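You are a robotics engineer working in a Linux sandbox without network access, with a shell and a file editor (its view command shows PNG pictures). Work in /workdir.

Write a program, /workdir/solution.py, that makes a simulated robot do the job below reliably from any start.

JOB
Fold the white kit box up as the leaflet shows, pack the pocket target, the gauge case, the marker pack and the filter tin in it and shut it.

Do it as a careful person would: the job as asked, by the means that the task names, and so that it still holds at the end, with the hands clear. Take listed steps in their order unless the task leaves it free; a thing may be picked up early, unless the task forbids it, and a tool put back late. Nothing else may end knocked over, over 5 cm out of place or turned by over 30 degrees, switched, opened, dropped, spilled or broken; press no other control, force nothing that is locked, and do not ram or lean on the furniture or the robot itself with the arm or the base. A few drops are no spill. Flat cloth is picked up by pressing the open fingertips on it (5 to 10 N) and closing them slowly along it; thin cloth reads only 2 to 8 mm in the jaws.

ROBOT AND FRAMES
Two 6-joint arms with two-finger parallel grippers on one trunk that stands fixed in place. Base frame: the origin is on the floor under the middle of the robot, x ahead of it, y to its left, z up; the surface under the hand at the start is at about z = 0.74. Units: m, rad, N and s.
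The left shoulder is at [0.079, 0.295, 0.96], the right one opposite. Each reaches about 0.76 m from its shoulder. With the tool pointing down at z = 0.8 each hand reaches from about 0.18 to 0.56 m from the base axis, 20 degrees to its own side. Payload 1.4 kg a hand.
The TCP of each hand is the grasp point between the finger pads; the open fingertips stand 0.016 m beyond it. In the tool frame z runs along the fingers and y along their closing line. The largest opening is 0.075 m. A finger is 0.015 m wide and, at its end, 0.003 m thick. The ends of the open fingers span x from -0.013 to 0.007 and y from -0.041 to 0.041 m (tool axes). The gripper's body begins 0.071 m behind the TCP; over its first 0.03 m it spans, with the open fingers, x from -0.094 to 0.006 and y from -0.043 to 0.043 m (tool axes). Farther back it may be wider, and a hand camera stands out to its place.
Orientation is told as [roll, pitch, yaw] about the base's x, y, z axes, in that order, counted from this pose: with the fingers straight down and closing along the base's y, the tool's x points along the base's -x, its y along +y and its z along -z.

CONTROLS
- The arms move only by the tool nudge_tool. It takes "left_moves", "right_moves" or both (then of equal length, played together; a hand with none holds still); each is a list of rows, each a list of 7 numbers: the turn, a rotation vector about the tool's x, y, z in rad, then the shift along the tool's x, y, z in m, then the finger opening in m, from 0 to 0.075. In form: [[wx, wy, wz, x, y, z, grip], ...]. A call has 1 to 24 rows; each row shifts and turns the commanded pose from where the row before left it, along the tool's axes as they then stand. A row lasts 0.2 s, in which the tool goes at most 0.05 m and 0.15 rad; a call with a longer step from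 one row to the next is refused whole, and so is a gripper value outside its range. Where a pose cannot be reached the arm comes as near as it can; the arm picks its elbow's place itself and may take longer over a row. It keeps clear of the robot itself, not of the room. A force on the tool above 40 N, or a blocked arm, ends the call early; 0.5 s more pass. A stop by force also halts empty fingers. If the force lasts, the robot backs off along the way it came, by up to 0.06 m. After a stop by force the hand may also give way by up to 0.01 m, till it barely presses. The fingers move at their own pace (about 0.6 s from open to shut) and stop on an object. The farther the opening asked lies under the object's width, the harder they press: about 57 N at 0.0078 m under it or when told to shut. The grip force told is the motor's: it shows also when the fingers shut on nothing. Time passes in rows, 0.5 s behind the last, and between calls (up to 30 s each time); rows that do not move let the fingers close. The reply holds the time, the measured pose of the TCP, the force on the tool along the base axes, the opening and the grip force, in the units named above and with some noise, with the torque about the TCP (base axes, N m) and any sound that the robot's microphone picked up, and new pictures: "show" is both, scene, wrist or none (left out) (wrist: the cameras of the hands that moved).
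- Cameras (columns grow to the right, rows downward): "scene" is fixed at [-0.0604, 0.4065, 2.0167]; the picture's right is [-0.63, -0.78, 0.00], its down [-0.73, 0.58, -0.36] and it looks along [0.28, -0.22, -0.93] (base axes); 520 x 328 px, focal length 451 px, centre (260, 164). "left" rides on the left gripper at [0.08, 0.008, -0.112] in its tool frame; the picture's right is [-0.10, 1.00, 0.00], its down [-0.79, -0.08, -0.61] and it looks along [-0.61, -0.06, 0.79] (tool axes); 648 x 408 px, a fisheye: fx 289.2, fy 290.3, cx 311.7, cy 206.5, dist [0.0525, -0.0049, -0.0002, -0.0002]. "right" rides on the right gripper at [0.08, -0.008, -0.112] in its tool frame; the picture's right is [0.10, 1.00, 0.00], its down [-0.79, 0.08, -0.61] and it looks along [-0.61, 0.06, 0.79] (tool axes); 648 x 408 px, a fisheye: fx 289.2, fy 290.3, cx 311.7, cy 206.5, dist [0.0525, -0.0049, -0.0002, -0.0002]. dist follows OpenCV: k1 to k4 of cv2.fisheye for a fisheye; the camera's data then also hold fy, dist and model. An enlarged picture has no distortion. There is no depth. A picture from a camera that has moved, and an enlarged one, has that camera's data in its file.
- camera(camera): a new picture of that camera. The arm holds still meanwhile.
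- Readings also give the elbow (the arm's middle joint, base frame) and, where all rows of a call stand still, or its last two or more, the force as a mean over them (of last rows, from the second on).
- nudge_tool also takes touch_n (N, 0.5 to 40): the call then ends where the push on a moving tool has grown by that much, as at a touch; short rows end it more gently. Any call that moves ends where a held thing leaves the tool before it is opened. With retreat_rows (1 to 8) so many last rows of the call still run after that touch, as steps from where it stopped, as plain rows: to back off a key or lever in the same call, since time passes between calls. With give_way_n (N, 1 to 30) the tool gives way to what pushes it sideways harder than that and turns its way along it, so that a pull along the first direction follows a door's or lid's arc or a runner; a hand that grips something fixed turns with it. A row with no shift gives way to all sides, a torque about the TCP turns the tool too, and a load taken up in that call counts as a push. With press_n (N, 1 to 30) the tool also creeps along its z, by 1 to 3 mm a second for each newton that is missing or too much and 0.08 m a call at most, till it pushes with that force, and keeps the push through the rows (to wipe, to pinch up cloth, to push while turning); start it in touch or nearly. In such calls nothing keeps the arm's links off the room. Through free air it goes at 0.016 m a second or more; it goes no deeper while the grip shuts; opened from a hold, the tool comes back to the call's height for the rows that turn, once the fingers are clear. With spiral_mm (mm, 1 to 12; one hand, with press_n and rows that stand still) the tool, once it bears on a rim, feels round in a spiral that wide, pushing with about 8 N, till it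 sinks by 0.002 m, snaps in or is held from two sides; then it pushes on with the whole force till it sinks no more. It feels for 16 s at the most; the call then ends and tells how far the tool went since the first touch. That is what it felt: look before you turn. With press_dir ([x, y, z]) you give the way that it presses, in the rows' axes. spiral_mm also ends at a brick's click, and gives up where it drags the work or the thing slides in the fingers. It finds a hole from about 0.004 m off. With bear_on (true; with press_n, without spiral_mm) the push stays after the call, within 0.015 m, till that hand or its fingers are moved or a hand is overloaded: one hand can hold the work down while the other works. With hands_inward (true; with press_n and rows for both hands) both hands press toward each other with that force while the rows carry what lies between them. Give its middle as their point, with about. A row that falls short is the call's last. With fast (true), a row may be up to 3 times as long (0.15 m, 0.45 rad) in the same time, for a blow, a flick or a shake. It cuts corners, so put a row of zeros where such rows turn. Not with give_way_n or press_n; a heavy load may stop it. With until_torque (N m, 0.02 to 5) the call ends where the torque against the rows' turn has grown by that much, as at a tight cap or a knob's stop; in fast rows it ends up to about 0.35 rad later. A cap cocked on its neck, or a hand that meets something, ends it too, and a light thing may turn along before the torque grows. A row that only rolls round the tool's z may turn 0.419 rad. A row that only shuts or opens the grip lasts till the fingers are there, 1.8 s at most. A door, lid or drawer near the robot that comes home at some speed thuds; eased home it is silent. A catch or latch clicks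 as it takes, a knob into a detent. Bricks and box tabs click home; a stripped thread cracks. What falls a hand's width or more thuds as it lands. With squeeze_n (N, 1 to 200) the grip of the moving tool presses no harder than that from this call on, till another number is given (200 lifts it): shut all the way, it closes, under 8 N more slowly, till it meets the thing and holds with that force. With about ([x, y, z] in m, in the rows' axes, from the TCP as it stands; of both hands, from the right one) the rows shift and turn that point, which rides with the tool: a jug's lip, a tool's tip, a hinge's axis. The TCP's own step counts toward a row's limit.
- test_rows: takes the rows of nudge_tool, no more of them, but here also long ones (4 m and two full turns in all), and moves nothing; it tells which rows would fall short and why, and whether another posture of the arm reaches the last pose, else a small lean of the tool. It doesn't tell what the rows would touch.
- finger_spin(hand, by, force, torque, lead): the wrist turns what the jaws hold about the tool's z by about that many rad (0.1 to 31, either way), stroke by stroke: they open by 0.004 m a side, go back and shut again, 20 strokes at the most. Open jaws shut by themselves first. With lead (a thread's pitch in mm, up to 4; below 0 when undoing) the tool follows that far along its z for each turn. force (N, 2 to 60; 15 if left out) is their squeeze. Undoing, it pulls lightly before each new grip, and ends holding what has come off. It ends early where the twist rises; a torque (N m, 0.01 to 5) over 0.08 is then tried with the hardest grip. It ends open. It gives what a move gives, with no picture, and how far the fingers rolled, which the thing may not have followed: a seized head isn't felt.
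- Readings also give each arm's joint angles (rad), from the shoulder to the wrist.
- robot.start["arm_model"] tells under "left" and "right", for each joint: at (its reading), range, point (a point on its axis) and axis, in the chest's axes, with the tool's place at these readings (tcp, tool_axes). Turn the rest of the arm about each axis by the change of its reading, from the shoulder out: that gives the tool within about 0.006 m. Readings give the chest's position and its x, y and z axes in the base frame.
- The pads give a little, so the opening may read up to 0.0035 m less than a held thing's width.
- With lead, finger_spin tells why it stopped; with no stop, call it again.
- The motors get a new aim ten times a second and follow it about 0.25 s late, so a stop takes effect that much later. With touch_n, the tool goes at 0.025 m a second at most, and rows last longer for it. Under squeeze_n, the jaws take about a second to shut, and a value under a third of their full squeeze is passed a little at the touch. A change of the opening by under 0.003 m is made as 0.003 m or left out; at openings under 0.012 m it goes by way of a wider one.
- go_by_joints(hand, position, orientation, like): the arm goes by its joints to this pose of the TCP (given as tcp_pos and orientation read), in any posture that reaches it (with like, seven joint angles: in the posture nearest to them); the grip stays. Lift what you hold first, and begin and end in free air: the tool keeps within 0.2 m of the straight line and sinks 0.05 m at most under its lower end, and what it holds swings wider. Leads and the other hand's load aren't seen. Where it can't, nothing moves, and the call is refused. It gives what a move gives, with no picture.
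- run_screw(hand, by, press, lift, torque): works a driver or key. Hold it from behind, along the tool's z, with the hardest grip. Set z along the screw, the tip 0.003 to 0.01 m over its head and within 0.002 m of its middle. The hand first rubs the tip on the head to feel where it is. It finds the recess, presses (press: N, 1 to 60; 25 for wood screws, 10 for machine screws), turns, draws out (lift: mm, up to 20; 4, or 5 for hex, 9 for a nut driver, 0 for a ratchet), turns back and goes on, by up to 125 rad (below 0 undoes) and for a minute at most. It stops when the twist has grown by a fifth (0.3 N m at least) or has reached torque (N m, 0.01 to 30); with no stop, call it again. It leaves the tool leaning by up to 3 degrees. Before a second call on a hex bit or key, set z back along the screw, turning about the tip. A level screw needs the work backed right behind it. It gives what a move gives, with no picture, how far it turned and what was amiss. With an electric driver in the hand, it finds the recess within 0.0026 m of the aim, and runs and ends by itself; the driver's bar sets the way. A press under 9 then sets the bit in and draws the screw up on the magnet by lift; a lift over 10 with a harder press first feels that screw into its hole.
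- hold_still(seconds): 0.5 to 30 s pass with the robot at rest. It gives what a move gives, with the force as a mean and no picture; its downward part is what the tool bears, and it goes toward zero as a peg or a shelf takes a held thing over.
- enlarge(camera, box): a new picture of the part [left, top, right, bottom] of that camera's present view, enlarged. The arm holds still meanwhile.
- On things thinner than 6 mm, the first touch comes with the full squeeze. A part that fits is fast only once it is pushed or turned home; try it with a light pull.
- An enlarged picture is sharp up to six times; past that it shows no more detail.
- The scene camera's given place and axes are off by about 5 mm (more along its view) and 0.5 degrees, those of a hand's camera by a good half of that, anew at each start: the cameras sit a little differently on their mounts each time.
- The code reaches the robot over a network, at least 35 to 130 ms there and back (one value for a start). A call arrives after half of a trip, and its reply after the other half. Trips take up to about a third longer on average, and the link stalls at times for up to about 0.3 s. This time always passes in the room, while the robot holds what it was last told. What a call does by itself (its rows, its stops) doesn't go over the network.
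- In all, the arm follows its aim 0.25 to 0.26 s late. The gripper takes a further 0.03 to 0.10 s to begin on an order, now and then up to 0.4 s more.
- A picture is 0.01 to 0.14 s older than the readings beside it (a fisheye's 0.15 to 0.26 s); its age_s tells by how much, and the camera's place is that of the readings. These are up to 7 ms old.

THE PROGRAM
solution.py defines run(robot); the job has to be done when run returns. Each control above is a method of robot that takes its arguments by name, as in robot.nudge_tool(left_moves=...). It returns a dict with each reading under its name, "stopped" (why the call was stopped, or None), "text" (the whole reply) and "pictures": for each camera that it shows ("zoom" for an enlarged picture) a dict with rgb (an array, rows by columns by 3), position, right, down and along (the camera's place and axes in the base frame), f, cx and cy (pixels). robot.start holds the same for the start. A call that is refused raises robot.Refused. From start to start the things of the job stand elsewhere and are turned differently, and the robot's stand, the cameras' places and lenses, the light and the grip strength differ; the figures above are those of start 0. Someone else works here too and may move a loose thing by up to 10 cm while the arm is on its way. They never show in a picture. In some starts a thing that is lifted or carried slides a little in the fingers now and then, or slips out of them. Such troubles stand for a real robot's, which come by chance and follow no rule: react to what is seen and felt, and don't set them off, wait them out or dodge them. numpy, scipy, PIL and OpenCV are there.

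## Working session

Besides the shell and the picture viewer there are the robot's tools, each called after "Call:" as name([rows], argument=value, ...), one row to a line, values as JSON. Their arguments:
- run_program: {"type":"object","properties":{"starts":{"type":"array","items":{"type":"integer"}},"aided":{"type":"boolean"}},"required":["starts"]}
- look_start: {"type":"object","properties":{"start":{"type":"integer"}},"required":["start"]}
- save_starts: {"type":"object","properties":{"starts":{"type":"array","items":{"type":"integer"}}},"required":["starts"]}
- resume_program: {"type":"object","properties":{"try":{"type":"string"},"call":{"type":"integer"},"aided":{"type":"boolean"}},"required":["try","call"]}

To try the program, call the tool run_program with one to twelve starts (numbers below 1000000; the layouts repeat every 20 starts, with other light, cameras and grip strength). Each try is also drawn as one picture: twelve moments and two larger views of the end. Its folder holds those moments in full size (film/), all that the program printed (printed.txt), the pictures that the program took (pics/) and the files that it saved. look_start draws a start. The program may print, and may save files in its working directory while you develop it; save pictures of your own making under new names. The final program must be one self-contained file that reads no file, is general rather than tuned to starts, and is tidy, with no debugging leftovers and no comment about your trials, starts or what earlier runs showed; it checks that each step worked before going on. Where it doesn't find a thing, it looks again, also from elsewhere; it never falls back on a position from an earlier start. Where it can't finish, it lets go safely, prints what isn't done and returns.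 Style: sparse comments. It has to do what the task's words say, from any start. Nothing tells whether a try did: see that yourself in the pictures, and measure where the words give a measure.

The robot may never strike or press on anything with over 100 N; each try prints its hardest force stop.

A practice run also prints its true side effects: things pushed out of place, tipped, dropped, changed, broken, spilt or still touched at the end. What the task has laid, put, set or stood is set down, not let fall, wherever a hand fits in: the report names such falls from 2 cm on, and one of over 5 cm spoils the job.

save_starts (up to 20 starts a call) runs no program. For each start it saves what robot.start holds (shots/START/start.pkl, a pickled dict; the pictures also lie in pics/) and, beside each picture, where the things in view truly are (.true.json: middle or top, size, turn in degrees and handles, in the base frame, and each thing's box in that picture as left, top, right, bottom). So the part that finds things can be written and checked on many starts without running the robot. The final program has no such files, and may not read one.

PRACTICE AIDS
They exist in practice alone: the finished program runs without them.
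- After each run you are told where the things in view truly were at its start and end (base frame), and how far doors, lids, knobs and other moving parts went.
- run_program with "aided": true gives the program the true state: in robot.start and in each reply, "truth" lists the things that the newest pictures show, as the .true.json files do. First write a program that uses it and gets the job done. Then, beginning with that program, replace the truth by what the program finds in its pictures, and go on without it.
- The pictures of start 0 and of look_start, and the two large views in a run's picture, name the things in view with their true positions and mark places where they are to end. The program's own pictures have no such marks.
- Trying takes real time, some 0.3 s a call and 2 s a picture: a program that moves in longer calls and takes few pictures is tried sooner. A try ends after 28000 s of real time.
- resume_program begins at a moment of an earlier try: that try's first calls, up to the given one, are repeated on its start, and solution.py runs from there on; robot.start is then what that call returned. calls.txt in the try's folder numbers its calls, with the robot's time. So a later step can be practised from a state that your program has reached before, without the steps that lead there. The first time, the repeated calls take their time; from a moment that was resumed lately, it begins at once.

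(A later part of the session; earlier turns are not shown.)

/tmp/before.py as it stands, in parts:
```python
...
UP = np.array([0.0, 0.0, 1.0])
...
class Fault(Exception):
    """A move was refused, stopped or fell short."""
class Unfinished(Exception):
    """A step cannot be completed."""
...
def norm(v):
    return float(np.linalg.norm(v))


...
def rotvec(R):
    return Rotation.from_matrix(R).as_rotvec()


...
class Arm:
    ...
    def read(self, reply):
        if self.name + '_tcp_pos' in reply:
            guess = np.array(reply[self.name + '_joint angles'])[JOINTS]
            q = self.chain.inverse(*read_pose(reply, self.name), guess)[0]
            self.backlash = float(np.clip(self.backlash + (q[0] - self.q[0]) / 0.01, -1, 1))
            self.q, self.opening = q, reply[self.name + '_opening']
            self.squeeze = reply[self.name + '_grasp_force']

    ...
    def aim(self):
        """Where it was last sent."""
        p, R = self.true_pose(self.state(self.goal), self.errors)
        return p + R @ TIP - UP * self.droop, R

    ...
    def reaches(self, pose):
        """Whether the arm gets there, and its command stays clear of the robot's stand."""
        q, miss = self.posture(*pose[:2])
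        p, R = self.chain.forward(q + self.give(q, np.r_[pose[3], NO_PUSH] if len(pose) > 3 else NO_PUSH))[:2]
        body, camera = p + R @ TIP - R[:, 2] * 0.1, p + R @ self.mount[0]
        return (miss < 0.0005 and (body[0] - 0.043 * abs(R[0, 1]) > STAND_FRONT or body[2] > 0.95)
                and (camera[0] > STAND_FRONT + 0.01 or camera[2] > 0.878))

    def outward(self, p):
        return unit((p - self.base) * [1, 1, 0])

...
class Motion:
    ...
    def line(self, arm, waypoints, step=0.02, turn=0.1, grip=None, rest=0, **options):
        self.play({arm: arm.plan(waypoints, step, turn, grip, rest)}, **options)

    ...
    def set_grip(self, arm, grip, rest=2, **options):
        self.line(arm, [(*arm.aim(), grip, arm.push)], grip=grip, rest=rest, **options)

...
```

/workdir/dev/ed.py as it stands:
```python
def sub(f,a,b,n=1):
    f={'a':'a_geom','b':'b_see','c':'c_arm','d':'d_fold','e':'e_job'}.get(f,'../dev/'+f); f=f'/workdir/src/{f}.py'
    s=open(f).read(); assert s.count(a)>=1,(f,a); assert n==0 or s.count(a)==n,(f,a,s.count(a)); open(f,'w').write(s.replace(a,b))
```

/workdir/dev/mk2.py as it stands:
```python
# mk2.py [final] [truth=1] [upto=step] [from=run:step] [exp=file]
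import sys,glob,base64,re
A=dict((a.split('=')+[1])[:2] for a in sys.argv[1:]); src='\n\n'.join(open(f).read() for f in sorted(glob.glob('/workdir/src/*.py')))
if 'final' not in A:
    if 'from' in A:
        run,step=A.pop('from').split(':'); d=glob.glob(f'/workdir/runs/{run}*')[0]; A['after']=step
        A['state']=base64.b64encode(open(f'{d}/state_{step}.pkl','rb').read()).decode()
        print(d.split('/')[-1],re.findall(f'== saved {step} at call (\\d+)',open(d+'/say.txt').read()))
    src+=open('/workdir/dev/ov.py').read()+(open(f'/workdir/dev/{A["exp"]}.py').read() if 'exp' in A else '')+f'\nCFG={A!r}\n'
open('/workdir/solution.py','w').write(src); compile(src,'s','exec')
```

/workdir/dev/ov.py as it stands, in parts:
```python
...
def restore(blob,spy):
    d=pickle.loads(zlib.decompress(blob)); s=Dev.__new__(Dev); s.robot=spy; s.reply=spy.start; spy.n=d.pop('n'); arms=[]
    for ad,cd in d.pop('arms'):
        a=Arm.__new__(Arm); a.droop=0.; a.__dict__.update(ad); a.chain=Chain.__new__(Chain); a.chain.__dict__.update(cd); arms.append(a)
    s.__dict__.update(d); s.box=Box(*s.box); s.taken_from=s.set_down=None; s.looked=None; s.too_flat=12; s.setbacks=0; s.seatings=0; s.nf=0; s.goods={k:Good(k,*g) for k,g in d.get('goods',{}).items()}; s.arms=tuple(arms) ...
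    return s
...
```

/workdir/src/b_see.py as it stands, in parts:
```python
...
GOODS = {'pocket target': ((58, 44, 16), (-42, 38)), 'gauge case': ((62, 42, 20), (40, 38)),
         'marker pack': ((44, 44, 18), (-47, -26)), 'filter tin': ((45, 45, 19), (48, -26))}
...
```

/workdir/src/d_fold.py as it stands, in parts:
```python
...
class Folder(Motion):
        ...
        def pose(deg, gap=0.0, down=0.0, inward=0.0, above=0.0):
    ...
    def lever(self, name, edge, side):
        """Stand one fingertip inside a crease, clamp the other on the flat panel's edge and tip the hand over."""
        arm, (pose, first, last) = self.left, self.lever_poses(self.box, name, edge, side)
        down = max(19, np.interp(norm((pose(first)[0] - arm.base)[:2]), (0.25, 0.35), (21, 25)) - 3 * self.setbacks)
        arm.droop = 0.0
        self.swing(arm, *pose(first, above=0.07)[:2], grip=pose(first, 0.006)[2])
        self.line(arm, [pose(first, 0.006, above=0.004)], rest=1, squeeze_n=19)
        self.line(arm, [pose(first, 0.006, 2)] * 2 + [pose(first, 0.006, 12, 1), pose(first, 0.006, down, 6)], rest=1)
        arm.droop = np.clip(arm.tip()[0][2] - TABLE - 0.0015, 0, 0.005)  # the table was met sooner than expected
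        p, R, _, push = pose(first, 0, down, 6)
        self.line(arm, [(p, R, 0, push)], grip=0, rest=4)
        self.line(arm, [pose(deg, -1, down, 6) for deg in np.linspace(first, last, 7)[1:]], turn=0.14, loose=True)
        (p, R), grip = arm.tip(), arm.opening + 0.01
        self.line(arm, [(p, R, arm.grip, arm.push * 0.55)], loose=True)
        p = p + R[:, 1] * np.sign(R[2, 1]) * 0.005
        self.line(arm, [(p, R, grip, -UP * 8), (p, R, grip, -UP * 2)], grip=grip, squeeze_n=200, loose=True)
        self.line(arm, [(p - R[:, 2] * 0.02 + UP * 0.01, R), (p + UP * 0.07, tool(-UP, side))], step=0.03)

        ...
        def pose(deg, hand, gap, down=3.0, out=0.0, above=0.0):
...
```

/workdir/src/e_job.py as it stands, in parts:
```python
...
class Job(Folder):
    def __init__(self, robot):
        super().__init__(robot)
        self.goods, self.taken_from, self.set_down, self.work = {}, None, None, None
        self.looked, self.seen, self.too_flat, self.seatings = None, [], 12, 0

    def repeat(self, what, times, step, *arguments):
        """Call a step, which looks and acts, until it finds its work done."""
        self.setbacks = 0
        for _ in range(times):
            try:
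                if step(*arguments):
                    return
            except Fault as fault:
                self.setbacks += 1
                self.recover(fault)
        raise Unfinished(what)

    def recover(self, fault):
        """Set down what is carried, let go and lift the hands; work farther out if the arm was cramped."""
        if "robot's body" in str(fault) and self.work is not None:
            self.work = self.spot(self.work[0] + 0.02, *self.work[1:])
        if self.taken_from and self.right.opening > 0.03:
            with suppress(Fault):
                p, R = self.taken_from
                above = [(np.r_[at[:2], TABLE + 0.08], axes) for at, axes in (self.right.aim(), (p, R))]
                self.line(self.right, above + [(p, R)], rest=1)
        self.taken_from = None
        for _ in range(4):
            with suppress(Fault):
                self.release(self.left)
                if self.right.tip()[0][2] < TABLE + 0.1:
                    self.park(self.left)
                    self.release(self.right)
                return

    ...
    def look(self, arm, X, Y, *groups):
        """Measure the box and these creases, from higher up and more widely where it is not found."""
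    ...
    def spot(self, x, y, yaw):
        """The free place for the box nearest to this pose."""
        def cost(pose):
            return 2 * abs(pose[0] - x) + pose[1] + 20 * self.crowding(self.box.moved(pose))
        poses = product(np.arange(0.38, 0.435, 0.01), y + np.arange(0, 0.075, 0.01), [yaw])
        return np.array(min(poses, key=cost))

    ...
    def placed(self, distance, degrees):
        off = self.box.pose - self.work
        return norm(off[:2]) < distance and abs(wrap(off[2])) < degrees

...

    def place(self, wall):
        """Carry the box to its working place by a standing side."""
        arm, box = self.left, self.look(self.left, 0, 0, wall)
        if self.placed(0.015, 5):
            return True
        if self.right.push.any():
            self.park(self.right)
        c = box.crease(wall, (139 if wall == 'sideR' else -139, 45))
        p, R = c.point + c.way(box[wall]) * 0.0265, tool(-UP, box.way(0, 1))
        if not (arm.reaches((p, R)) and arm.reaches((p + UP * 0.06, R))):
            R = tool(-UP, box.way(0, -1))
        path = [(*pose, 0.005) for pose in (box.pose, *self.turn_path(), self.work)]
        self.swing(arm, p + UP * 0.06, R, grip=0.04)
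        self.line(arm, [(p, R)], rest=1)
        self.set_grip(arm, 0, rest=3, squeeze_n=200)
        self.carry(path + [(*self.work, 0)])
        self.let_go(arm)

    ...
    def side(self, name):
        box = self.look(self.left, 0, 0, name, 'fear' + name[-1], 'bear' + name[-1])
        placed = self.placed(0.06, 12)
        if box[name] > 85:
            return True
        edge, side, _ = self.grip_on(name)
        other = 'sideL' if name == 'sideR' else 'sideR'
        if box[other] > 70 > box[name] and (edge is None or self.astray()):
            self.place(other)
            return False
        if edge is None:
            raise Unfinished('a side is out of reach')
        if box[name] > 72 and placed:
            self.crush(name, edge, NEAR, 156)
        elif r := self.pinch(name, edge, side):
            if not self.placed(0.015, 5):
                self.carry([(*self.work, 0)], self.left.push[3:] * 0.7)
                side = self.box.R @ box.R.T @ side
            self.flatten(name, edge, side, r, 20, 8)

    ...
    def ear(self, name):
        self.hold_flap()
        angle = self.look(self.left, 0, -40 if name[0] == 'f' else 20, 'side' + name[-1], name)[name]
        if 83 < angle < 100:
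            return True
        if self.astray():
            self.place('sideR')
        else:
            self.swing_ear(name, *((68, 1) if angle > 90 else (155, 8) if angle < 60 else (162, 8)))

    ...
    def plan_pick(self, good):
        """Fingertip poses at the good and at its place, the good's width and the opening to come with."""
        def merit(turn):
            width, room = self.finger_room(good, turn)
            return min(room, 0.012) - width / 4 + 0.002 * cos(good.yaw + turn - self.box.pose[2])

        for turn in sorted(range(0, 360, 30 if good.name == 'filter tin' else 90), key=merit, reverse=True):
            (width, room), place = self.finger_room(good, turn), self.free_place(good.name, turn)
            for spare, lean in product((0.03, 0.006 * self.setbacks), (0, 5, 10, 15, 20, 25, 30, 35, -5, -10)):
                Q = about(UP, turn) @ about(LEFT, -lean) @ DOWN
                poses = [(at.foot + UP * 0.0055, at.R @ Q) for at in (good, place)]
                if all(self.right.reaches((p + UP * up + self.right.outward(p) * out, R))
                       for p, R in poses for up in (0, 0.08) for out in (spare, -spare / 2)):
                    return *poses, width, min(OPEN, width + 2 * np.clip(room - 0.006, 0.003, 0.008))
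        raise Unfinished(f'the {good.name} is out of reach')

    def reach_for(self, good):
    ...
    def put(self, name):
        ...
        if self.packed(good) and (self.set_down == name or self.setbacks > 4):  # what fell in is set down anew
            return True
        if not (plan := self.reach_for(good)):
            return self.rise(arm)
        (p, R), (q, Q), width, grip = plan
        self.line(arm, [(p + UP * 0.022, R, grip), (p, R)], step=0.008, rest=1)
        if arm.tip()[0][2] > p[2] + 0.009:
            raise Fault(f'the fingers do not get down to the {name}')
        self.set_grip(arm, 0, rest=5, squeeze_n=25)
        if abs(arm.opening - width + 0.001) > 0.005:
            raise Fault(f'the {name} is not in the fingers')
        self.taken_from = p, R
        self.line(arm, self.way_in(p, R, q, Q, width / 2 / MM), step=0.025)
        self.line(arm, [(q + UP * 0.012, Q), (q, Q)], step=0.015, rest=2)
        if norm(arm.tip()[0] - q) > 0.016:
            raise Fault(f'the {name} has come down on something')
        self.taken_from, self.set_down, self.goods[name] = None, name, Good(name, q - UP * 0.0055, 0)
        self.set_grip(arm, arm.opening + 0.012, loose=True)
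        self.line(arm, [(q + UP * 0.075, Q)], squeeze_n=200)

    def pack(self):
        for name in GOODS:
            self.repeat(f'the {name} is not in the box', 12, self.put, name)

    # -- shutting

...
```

```bash
cd /workdir/dev; PYTHONPATH=. python3 - <<'E'
from ed import sub
sub('d',"""        p, R, _, push = pose(first, 0, down, 6)
        self.line(arm, [(p, R, 0, push)], grip=0, rest=4)
""","""        for deg in range(6):  # the outer finger is eased up where it catches on the table's edge
            p, R, width, push = pose(first + deg, 0, down, 6)
            self.line(arm, [(p, R, 0, push)], grip=0, rest=3 if deg else 4, loose=deg > 0)
            if arm.opening < width + 0.0025:
                break
""")
sub('e',"""        self.goods, self.taken_from, self.set_down, self.work = {}, None, None, None
""","""        self.goods, self.taken_from, self.set_down, self.awkward, self.work = {}, None, None, [], None
""")
sub('e',"""        for _ in range(times):
            try:
                if step(*arguments):
                    return
            except Fault as fault:
                self.setbacks += 1
                self.recover(fault)
        raise Unfinished(what)
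""","""        for k in range(1, times + 1):
            try:
                if step(*arguments):
                    return
            except Fault as fault:
                self.setbacks += 1
                self.recover(fault)
            if k % 9 == 0:  # no headway here, so work elsewhere
                self.setbacks += 1
                self.work = self.spot(self.work[0] + (0.02 if self.work[0] < 0.405 else -0.02), *self.work[1:])
        raise Unfinished(what)
""")
sub('e',"""        if "robot's body" in str(fault) and self.work is not None:
            self.work = self.spot(self.work[0] + 0.02, *self.work[1:])
""","""        if 'right hand out of reach' in str(fault):
            self.awkward.append(self.right.aim()[1])
        elif "robot's body" in str(fault) and self.work is not None:
            self.work = self.spot(self.work[0] + 0.02, *self.work[1:])
""")
sub('e',"""    def place(self, wall):
        \"\"\"Carry the box to its working place by a standing side.\"\"\"
        arm, box = self.left, self.look(self.left, 0, 0, wall)
        if self.placed(0.015, 5):
            return True
""","""    def place(self, wall):
        self.look(self.left, 0, 0, wall)
        return self.placed(0.015, 5) or self.fetch(wall)

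    def fetch(self, wall='sideR'):
        \"\"\"Carry the box to its working place by a standing side.\"\"\"
        arm, box = self.left, self.look(self.left, 0, 0, wall)
""")
import re
s=open('/workdir/src/e_job.py').read()
print(s.count("self.place('sideR')"), s.count("self.place(other)"))
s=s.replace("self.place('sideR')","self.fetch()").replace("self.place(other)","self.fetch(other)")
open('/workdir/src/e_job.py','w').write(s)
sub('e',"""product((0.03, 0.006 * self.setbacks), (0, 5, 10, 15, 20, 25, 30, 35, -5, -10)):""","""product((0.03, 0.004), (0, 5, 10, 15, 20, 25, 30, 35, -5, -10)):""")
sub('e',"""                if all(self.right.reaches((p + UP * up + self.right.outward(p) * out, R))
""","""                if any(norm(rotvec(R @ failed.T)) < 0.2 for _, R in poses for failed in self.awkward):
                    continue
                if all(self.right.reaches((p + UP * up + self.right.outward(p) * out, R))
""")
sub('e',"""        raise Unfinished(f'the {good.name} is out of reach')
""","""        self.awkward = []
        raise Fault(f'the {good.name} is too far off')
""")
sub('e',"""        self.set_grip(arm, 0, rest=5, squeeze_n=25)
        if abs(arm.opening - width + 0.001) > 0.005:
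            raise Fault(f'the {name} is not in the fingers')
""","""        self.set_grip(arm, 0, rest=5, squeeze_n=25)
        if arm.opening > width + 0.001:  # the tray's rim is pinched with it, so take it above the rim
            p, q = (at + UP * 0.006 * (1 + norm(R[:2, 2])) for at in (p, q))
            self.set_grip(arm, arm.opening + 0.008, loose=True)
            self.line(arm, [(p, R)], step=0.004, rest=2)
            self.set_grip(arm, 0, rest=5)
        if not width - 0.006 < arm.opening < width + 0.001:
            self.awkward.append(R)
            raise Fault(f'the {name} is not in the fingers')
""")
sub('e',"""        for name in GOODS:
            self.repeat(f'the {name} is not in the box', 12, self.put, name)
""","""        for name in GOODS:
            self.awkward = []
            self.repeat(f'the {name} is not in the box', 12, self.put, name)
""")
sub('ov',"s.taken_from=s.set_down=None;","s.taken_from=s.set_down=None; s.awkward=[];")
E
python3 mk2.py from=123_start215:turn_round exp=exp_w; sed -n 60,120p dry2.py | cut -c1-300
```

```text
6 1
123_start215 ['277']
    def view(s,arm,tip=None,R=None,grip=OPEN):
        if tip is not None: s.swing(arm,tip,R,grip=grip,rest=1,show='wrist')
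    def views(s,*a,**k):
        v=Job.views(s,*a,**k)
        if len(v)<2: s.note('VIEWS',len(v))
        return v
    def estimate(s,*a,**k): return s.box
    def find(s,arm,places,seen): s.view(arm,np.r_[places[0],.96],arm.upright(np.r_[places[0],.96])); return [0]
    def learn(s,view,shots,spans): shots.append(0); return True
    def map_table(s,v):
        m=MAPS[s.layout]; s.wall,s.table_edge,s.room=m['wall'],m['edge'],m['room']
    def spy(s,v,name,*more): return s.goods.get(name)
    def plan_pick(s,g): r=Job.plan_pick(s,g); s.w=r[2]; s.note('lean',g.name[:4],round(np.degrees(np.arccos(-r[0][1][2,2])))) if os.environ.get('V') else 0; s.noted.clear(); return r
    def take(s,n,*a):
        s.tk=n; return Job.take(s,n,*a)
    def set(s,**k): s.box=s.box.bent(**k)
    def jog(s,d=.006,a=1.5): s.box=s.box.moved(s.box.pose+s.rng.normal(size=3)*[d,d,a])
    def lever(s,n,*a): Job.lever(s,n,*a); s.set(**{'inner' if n=='roll' else n:14}); s.jog(.003)
    def flatten(s,n,e,*a):
        Job.flatten(s,n,e,*a); s.set(**{n:78}); s.box=s.box.moved(s.box.pose-s.box.crease(n,e).out*.03*('side' in n)); s.jog()
    def crush(s,n,*a): Job.crush(s,n,*a); s.set(**{n:92,'fear'+n[-1]:-38,'bear'+n[-1]:-38} if 'side' in n else {n:96})
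    def carry(s,*a): Job.carry(s,*a); s.jog(.003,1)
    def swing_ear(s,n,*a): Job.swing_ear(s,n,*a); s.set(**{n:88})
    def raise_front(s,*a): Job.raise_front(s,*a); s.set(front=48,top=20,inner=35)
    def seat_tabs(s,*a): Job.seat_tabs(s,*a); s.set(front=90,top=82,inner=98); s.heard='click click'
    def overfold(s,n,*a): Job.overfold(s,n,*a); s.set(**{n:66})
    def lift_lid(s): Job.lift_lid(s); s.set(back=40,lid=8,flap=50)
    def tuck_flap(s): Job.tuck_flap(s); s.set(back=88,lid=94,flap=85)
def go(n,upto):
    r=R0(); r.start=pickle.load(open(f'/workdir/shots/{n}/start.pkl','rb')); s=Dry(r); s.rng=np.random.default_rng(n); s.noted=set(); s.faults=0; s.layout=n; s.leans=[]
    T={}
    for f in glob.glob(f'/workdir/shots/{n}/**/*.true.json',recursive=True):
        t=json.load(open(f)); T.update({x['name']:x for x in (t if isinstance(t,list) else t['things'])})
    b=T['white kit box']; s.box=Box([*b['centre'][:2],b['yaw']]); s.tray=np.r_[TRAY[n],.744]
    s.goods={k:Good(k,s.tray+[x*.052,y*.038,0],0) for k,(x,y) in zip(GOODS,((-1,1),(-1,-1),(1,1),(1,-1)))}
    for a in s.arms: a.errors[:6]=s.rng.normal(size=6)*[.01,.02,.02,.04,.04,.04]
    print(n,end=' ')
    try:
        for st in Job.STEPS:
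            getattr(s,st.__name__)()
            if st.__name__ in('sides','turn_round'): pass
            if st.__name__==upto: break
        print('ok',s.n,*s.leans,end=';')
        for w,v in s.D.items():
            if v[0]<float(os.environ.get('GAP',.015)): print('\n   ',w,round(v[0]*1e3),*v[1:],end='')
        for w,v in s.Y.items():
            if s.wall-v<float(os.environ.get('WALL',.015)): print('\n    WALL',w,round((s.wall-v)*1e3),end='')
        print()
    except (Fault,Unfinished) as e: print('    FAILED',repr(e),[x.name for x in traceback.extract_tb(e.__traceback__)][1:5])
if __name__=='__main__':
    for n in sys.argv[2:]: go(int(n),sys.argv[1])
```

Call:
resume_program(try="122_start215", call=368, aided=true)

```text
start 215: the program ran to its end; ended at 998 s after 30 calls; force stops 0; side effects: none; picture: runs/125_start215/film.png
truly, at the start (base frame, m): white kit box middle [0.436, 0.157, 0.741], turned 168.0 degrees; pocket target middle [0.393, -0.234, 0.752], turned -90.0 degrees; white kit box inside top [0.436, 0.156, 0.743], turned 168.0 degrees; gauge case middle [0.393, -0.31, 0.754], turned -90.0 degrees; marker pack middle [0.497, -0.234, 0.753], turned -90.0 degrees; filter tin middle [0.497, -0.31, 0.753], turned -90.0 degrees; white kit box right lid wing middle [0.288, -0.036, 0.741], turned to 0.0 degrees (shut 90.0, open 0.0); white kit box right back ear middle [0.301, 0.073, 0.741], turned to 0.0 degrees (shut 90.0, open 0.0); white kit box lid middle [0.392, -0.054, 0.741], turned to 0.0 degrees (shut 90.0, open 0.0); white kit box back wall middle [0.413, 0.049, 0.741], turned to -0.0 degrees (shut 90.0, open 0.0); white kit box lid flap middle [0.371, -0.153, 0.741], turned to 0.0 degrees (shut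 90.0, open 0.0); white kit box right side middle [0.323, 0.181, 0.741], turned to 0.0 degrees (shut 90.0, open 0.0); kit goods tray middle [0.445, -0.272, 0.746], turned -90.0 degrees; white kit box left lid wing middle [0.495, -0.079, 0.741], turned to 0.0 degrees (shut 90.0, open 0.0); white kit box left back ear middle [0.527, 0.026, 0.741], turned to 0.0 degrees (shut 90.0, open 0.0); white kit box right front ear middle [0.346, 0.291, 0.741], turned to -0.0 degrees (shut 90.0, open 0.0)
truly, at the end (base frame, m): white kit box middle [0.383, 0.066, 0.742], turned -2.0 degrees; pocket target middle [0.393, -0.234, 0.752], turned -90.0 degrees; white kit box inside top [0.383, 0.068, 0.743], turned -2.0 degrees; gauge case middle [0.393, -0.31, 0.754], turned -90.0 degrees; marker pack middle [0.497, -0.234, 0.753], turned -90.0 degrees; filter tin middle [0.497, -0.31, 0.753], turned -90.0 degrees; white kit box left lid wing middle [0.305, 0.289, 0.76], turned to 94.0 degrees (shut 90.0, open 0.0); white kit box lid middle [0.391, 0.282, 0.741], turned to 0.0 degrees (shut 90.0, open 0.0); white kit box lid flap middle [0.394, 0.383, 0.742], turned to 0.6 degrees (shut 90.0, open 0.0); white kit box right lid wing middle [0.476, 0.282, 0.76], turned to 95.4 degrees (shut 90.0, open 0.0); white kit box back wall middle [0.387, 0.177, 0.742], turned to -0.0 degrees (shut 90.0, open 0.0); white kit box left back ear middle [0.321, 0.153, 0.766], turned to 88.2 degrees (shut 90.0, open 0.0); white kit box right back ear middle [0.45, 0.148, 0.765], turned to 88.2 degrees (shut 90.0, open 0.0); kit goods tray middle [0.445, -0.272, 0.746], turned -90.0 degrees; white kit box left side middle [0.291, 0.07, 0.766], turned to 89.0 degrees (shut 90.0, open 0.0); white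 kit box right side middle [0.474, 0.063, 0.766], turned to 90.1 degrees (shut 90.0, open 0.0)
truly, parts that move: white kit box right lid wing turns from 90 (shut) to 0 (open) degrees: 0 at the start, 0 to 95.5 on the way, 95.4 at the end; white kit box right back ear turns from 90 (shut) to 0 (open) degrees: 0 at the start, 0 to 88.2 on the way, 88.2 at the end; white kit box lid turns from 90 (shut) to 0 (open) degrees: 0 at the start, 0 to 0.1 on the way, 0 at the end; white kit box back wall turns from 90 (shut) to 0 (open) degrees: -0 at the start, -0.2 to -0 on the way, -0 at the end; white kit box lid flap turns from 90 (shut) to 0 (open) degrees: 0 at the start, 0 to 0.6 on the way, 0.6 at the end; white kit box right side turns from 90 (shut) to 0 (open) degrees: 0 at the start, 0 to 90.1 on the way, 90.1 at the end; white kit box left lid wing turns from 90 (shut) to 0 (open) degrees: 0 at the start, 0 to 170.7 on the way, 94 at the end; white kit box left back ear turns from 90 (shut) to 0 (open) degrees: 0 at the start, 0 to 88.2 on the way, 88.2 at the end
```

```bash
cd /workdir/dev; ls; cat dryall.sh; wc -l ../src/*.py; cat ../runs/125_start215/say.txt | tail -40
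```

```text
arm.py
base.py
br.py
c1.py
c2.py
c3.py
d1.py
data.py
dbg.py
dry.py
dry2.py
dryall.sh
e1.py
e2.py
e3.py
ed.py
exp_w.py
final_v1.py
fit006.pkl
ft.py
head.py
job.py
kin.py
l1.py
last.sh
lib.py
map.npy
maps.pkl
mk.py
mk2.py
model.py
move.py
move_old.py
new.py
off.py
ov.py
pics.py
pin.py
pk.sh
py
r.sh
rl.py
sheet.py
show.py
sm.sh
t1.py
t10.py
t11.py
t12.py
t13.py
t2.py
t20.py
t21.py
t22.py
t23.py
t24.py
t25.py
t26.py
t27.py
t28.py
t29.py
t3.py
t30.py
t31.py
t32.py
t33.py
t34.py
t4.py
t40.py
t5.py
t6.py
t7.py
t8.py
t9.py
track.py
txt.py
w1.py
w10.py
w2.py
w3.py
w4.py
w5.py
w6.py
w7.py
w8.py
w9.py
x1.py
x2.py
x3.py
x4.py
x5.py
x6.py
x7.py
x8.py
x_body.py
xb2.py
xl.py
y1.py
y2.py
y3.py
y4.py
y5.py
y6.py
y7.py
y8.py
y9.py
z1.py
z2.py
z3.py
cd /workdir/dev; (./py dry2.py ${1:-shut} 0 1 2 3 4 5 6 7 8 9 > /tmp/d1.txt 2>&1 & ./py dry2.py ${1:-shut} 10 11 12 13 14 15 16 17 18 19 > /tmp/d2.txt 2>&1; wait); cat /tmp/d1.txt /tmp/d2.txt | uniq | fold -w 220 | head -${N:-30}
  247 ../src/a_geom.py
  300 ../src/b_see.py
  315 ../src/c_arm.py
  305 ../src/d_fold.py
  630 ../src/e_job.py
 1797 total
  278 view.swing   
  279 view.swing L[-14 238 149] e[-1 -2 -1] F[0 0 1] w[-0 0 -0] o74.9/0   
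  280 view.swing L[-12 240 149] e[1 -0 -1] F[-0 -0 0] w[0 -0 -0] o74.9/0   
  281 view.swing L[-13 241 149] e[-0 2 -1] F[-0 -1 2] w[0 -0 0] o74.9/0   
look 281 tuck [391 73 0]  0.9s ERR [1 -1 0] inner+4
  282 lever.swing   
  283 lever.swing L[-96 229 72] e[1 -1 0] F[0 1 -2] w[-0 -0 0] o65.1/0   
  284 pinch.lever L[-99 230 7] e[1 -0 2] F[0 1 -3] w[-0 -0 0] o65.1/0   
  285 pinch.lever L[-99 228 4] e[0 -2 2] F[4 1 -24] w[-0 -0 0] o64.8/0   
  286 pinch.lever L[-99 229 1] e[-2 -1 -0] F[4 -0 -19] w[-0 -0 0] o64.8/17   
  287 pinch.lever L[-95 228 2] e[1 -2 0] F[4 0 -21] w[-0 -0 0] o57.0/15   
  288 pinch.lever L[-88 228 15] e[3 -2 -1] F[3 0 -20] w[-0 -1 -0] o50.8/8 wingL=45  
  289 pinch.lever L[-80 226 7] e[8 -2 -8] F[2 -0 -9] w[-1 -2 -1] o17.1/0 BOX[378 66 -2] wingL=18  
  290 pinch.lever L[-100 228 19] e[-8 -1 2] F[1 0 -2] w[0 1 0] o60.2/0   
  291 pinch.lever L[-91 227 86] e[2 -1 -1] F[-0 0 -0] w[-0 -0 0] o60.5/0   
  292 view.swing L[-15 239 147] e[-2 -1 -3] F[0 0 2] w[0 0 -0] o74.9/0   
  293 view.swing L[-12 238 150] e[1 -1 -0] F[-0 0 1] w[-0 -0 -0] o74.9/0   
  294 view.swing L[-13 239 149] e[0 -0 -1] F[-0 0 1] w[-0 -0 0] o74.9/0   
look 294 tuck [393 72 -1] wingL=18 1.0s ERR [1 -0 -0] inner+4
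  295 take.swing   
  296 take.swing L[-121 229 57] e[0 -1 1] F[1 1 -3] w[-0 -0 -0] o43.0/0   
  297 pinch.take L[-111 229 9] e[-1 -1 0] F[0 0 0] w[-0 -0 -0] o43.0/0   
  298 pinch.take L[-115 229 7] e[-3 -1 0] F[1 1 -6] w[-0 0 -0] o18.2/17 wingL=16  
  299 pinch.take L[-88 229 34] e[-1 -1 7] F[-0 1 -12] w[1 1 -1] o1.8/60 wingL=89  
  300 tuck.flatten L[-63 229 26] e[5 -1 -2] F[3 0 -9] w[-0 -1 -0] o1.8/60 BOX[381 68 -1] wingL=126  
  301 tuck.flatten L[-43 228 6] e[16 -2 -14] F[2 -1 -4] w[-1 -4 -1] o9.1/2 BOX[382 66 -2] wingL=171  
  302 tuck.flatten L[-45 228 8] e[11 -2 -9] F[1 -1 -4] w[-1 -2 -0] o17.5/0 wingL=167  
  303 tuck.flatten L[-79 230 32] e[6 -0 -1] F[-1 -0 1] w[-0 -1 0] o33.3/0 wingL=94  
  304 tuck.flatten L[-86 230 74] e[-2 0 1] F[0 0 -0] w[-0 0 0] o33.3/0   
  305 view.swing L[-14 239 149] e[-1 -0 -1] F[0 -0 1] w[-0 0 -0] o74.9/0   
  306 view.swing L[-13 239 149] e[0 0 -1] F[-0 -0 0] w[0 -0 -0] o74.9/0   
  307 view.swing L[-12 241 149] e[1 1 -1] F[-0 -0 1] w[0 -0 0] o74.9/0   
look 307 tuck [398 72 -1] wingL=95 1.1s ERR [1 -0 -0] top-4 inner+4
END ok wingR=95 bearR=88 lid=0 back=-0 flap=1 sideR=90 wingL=94 bearL=88 fearR=90 front=89 top=85 inner=95 sideL=89 fearL=90
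```

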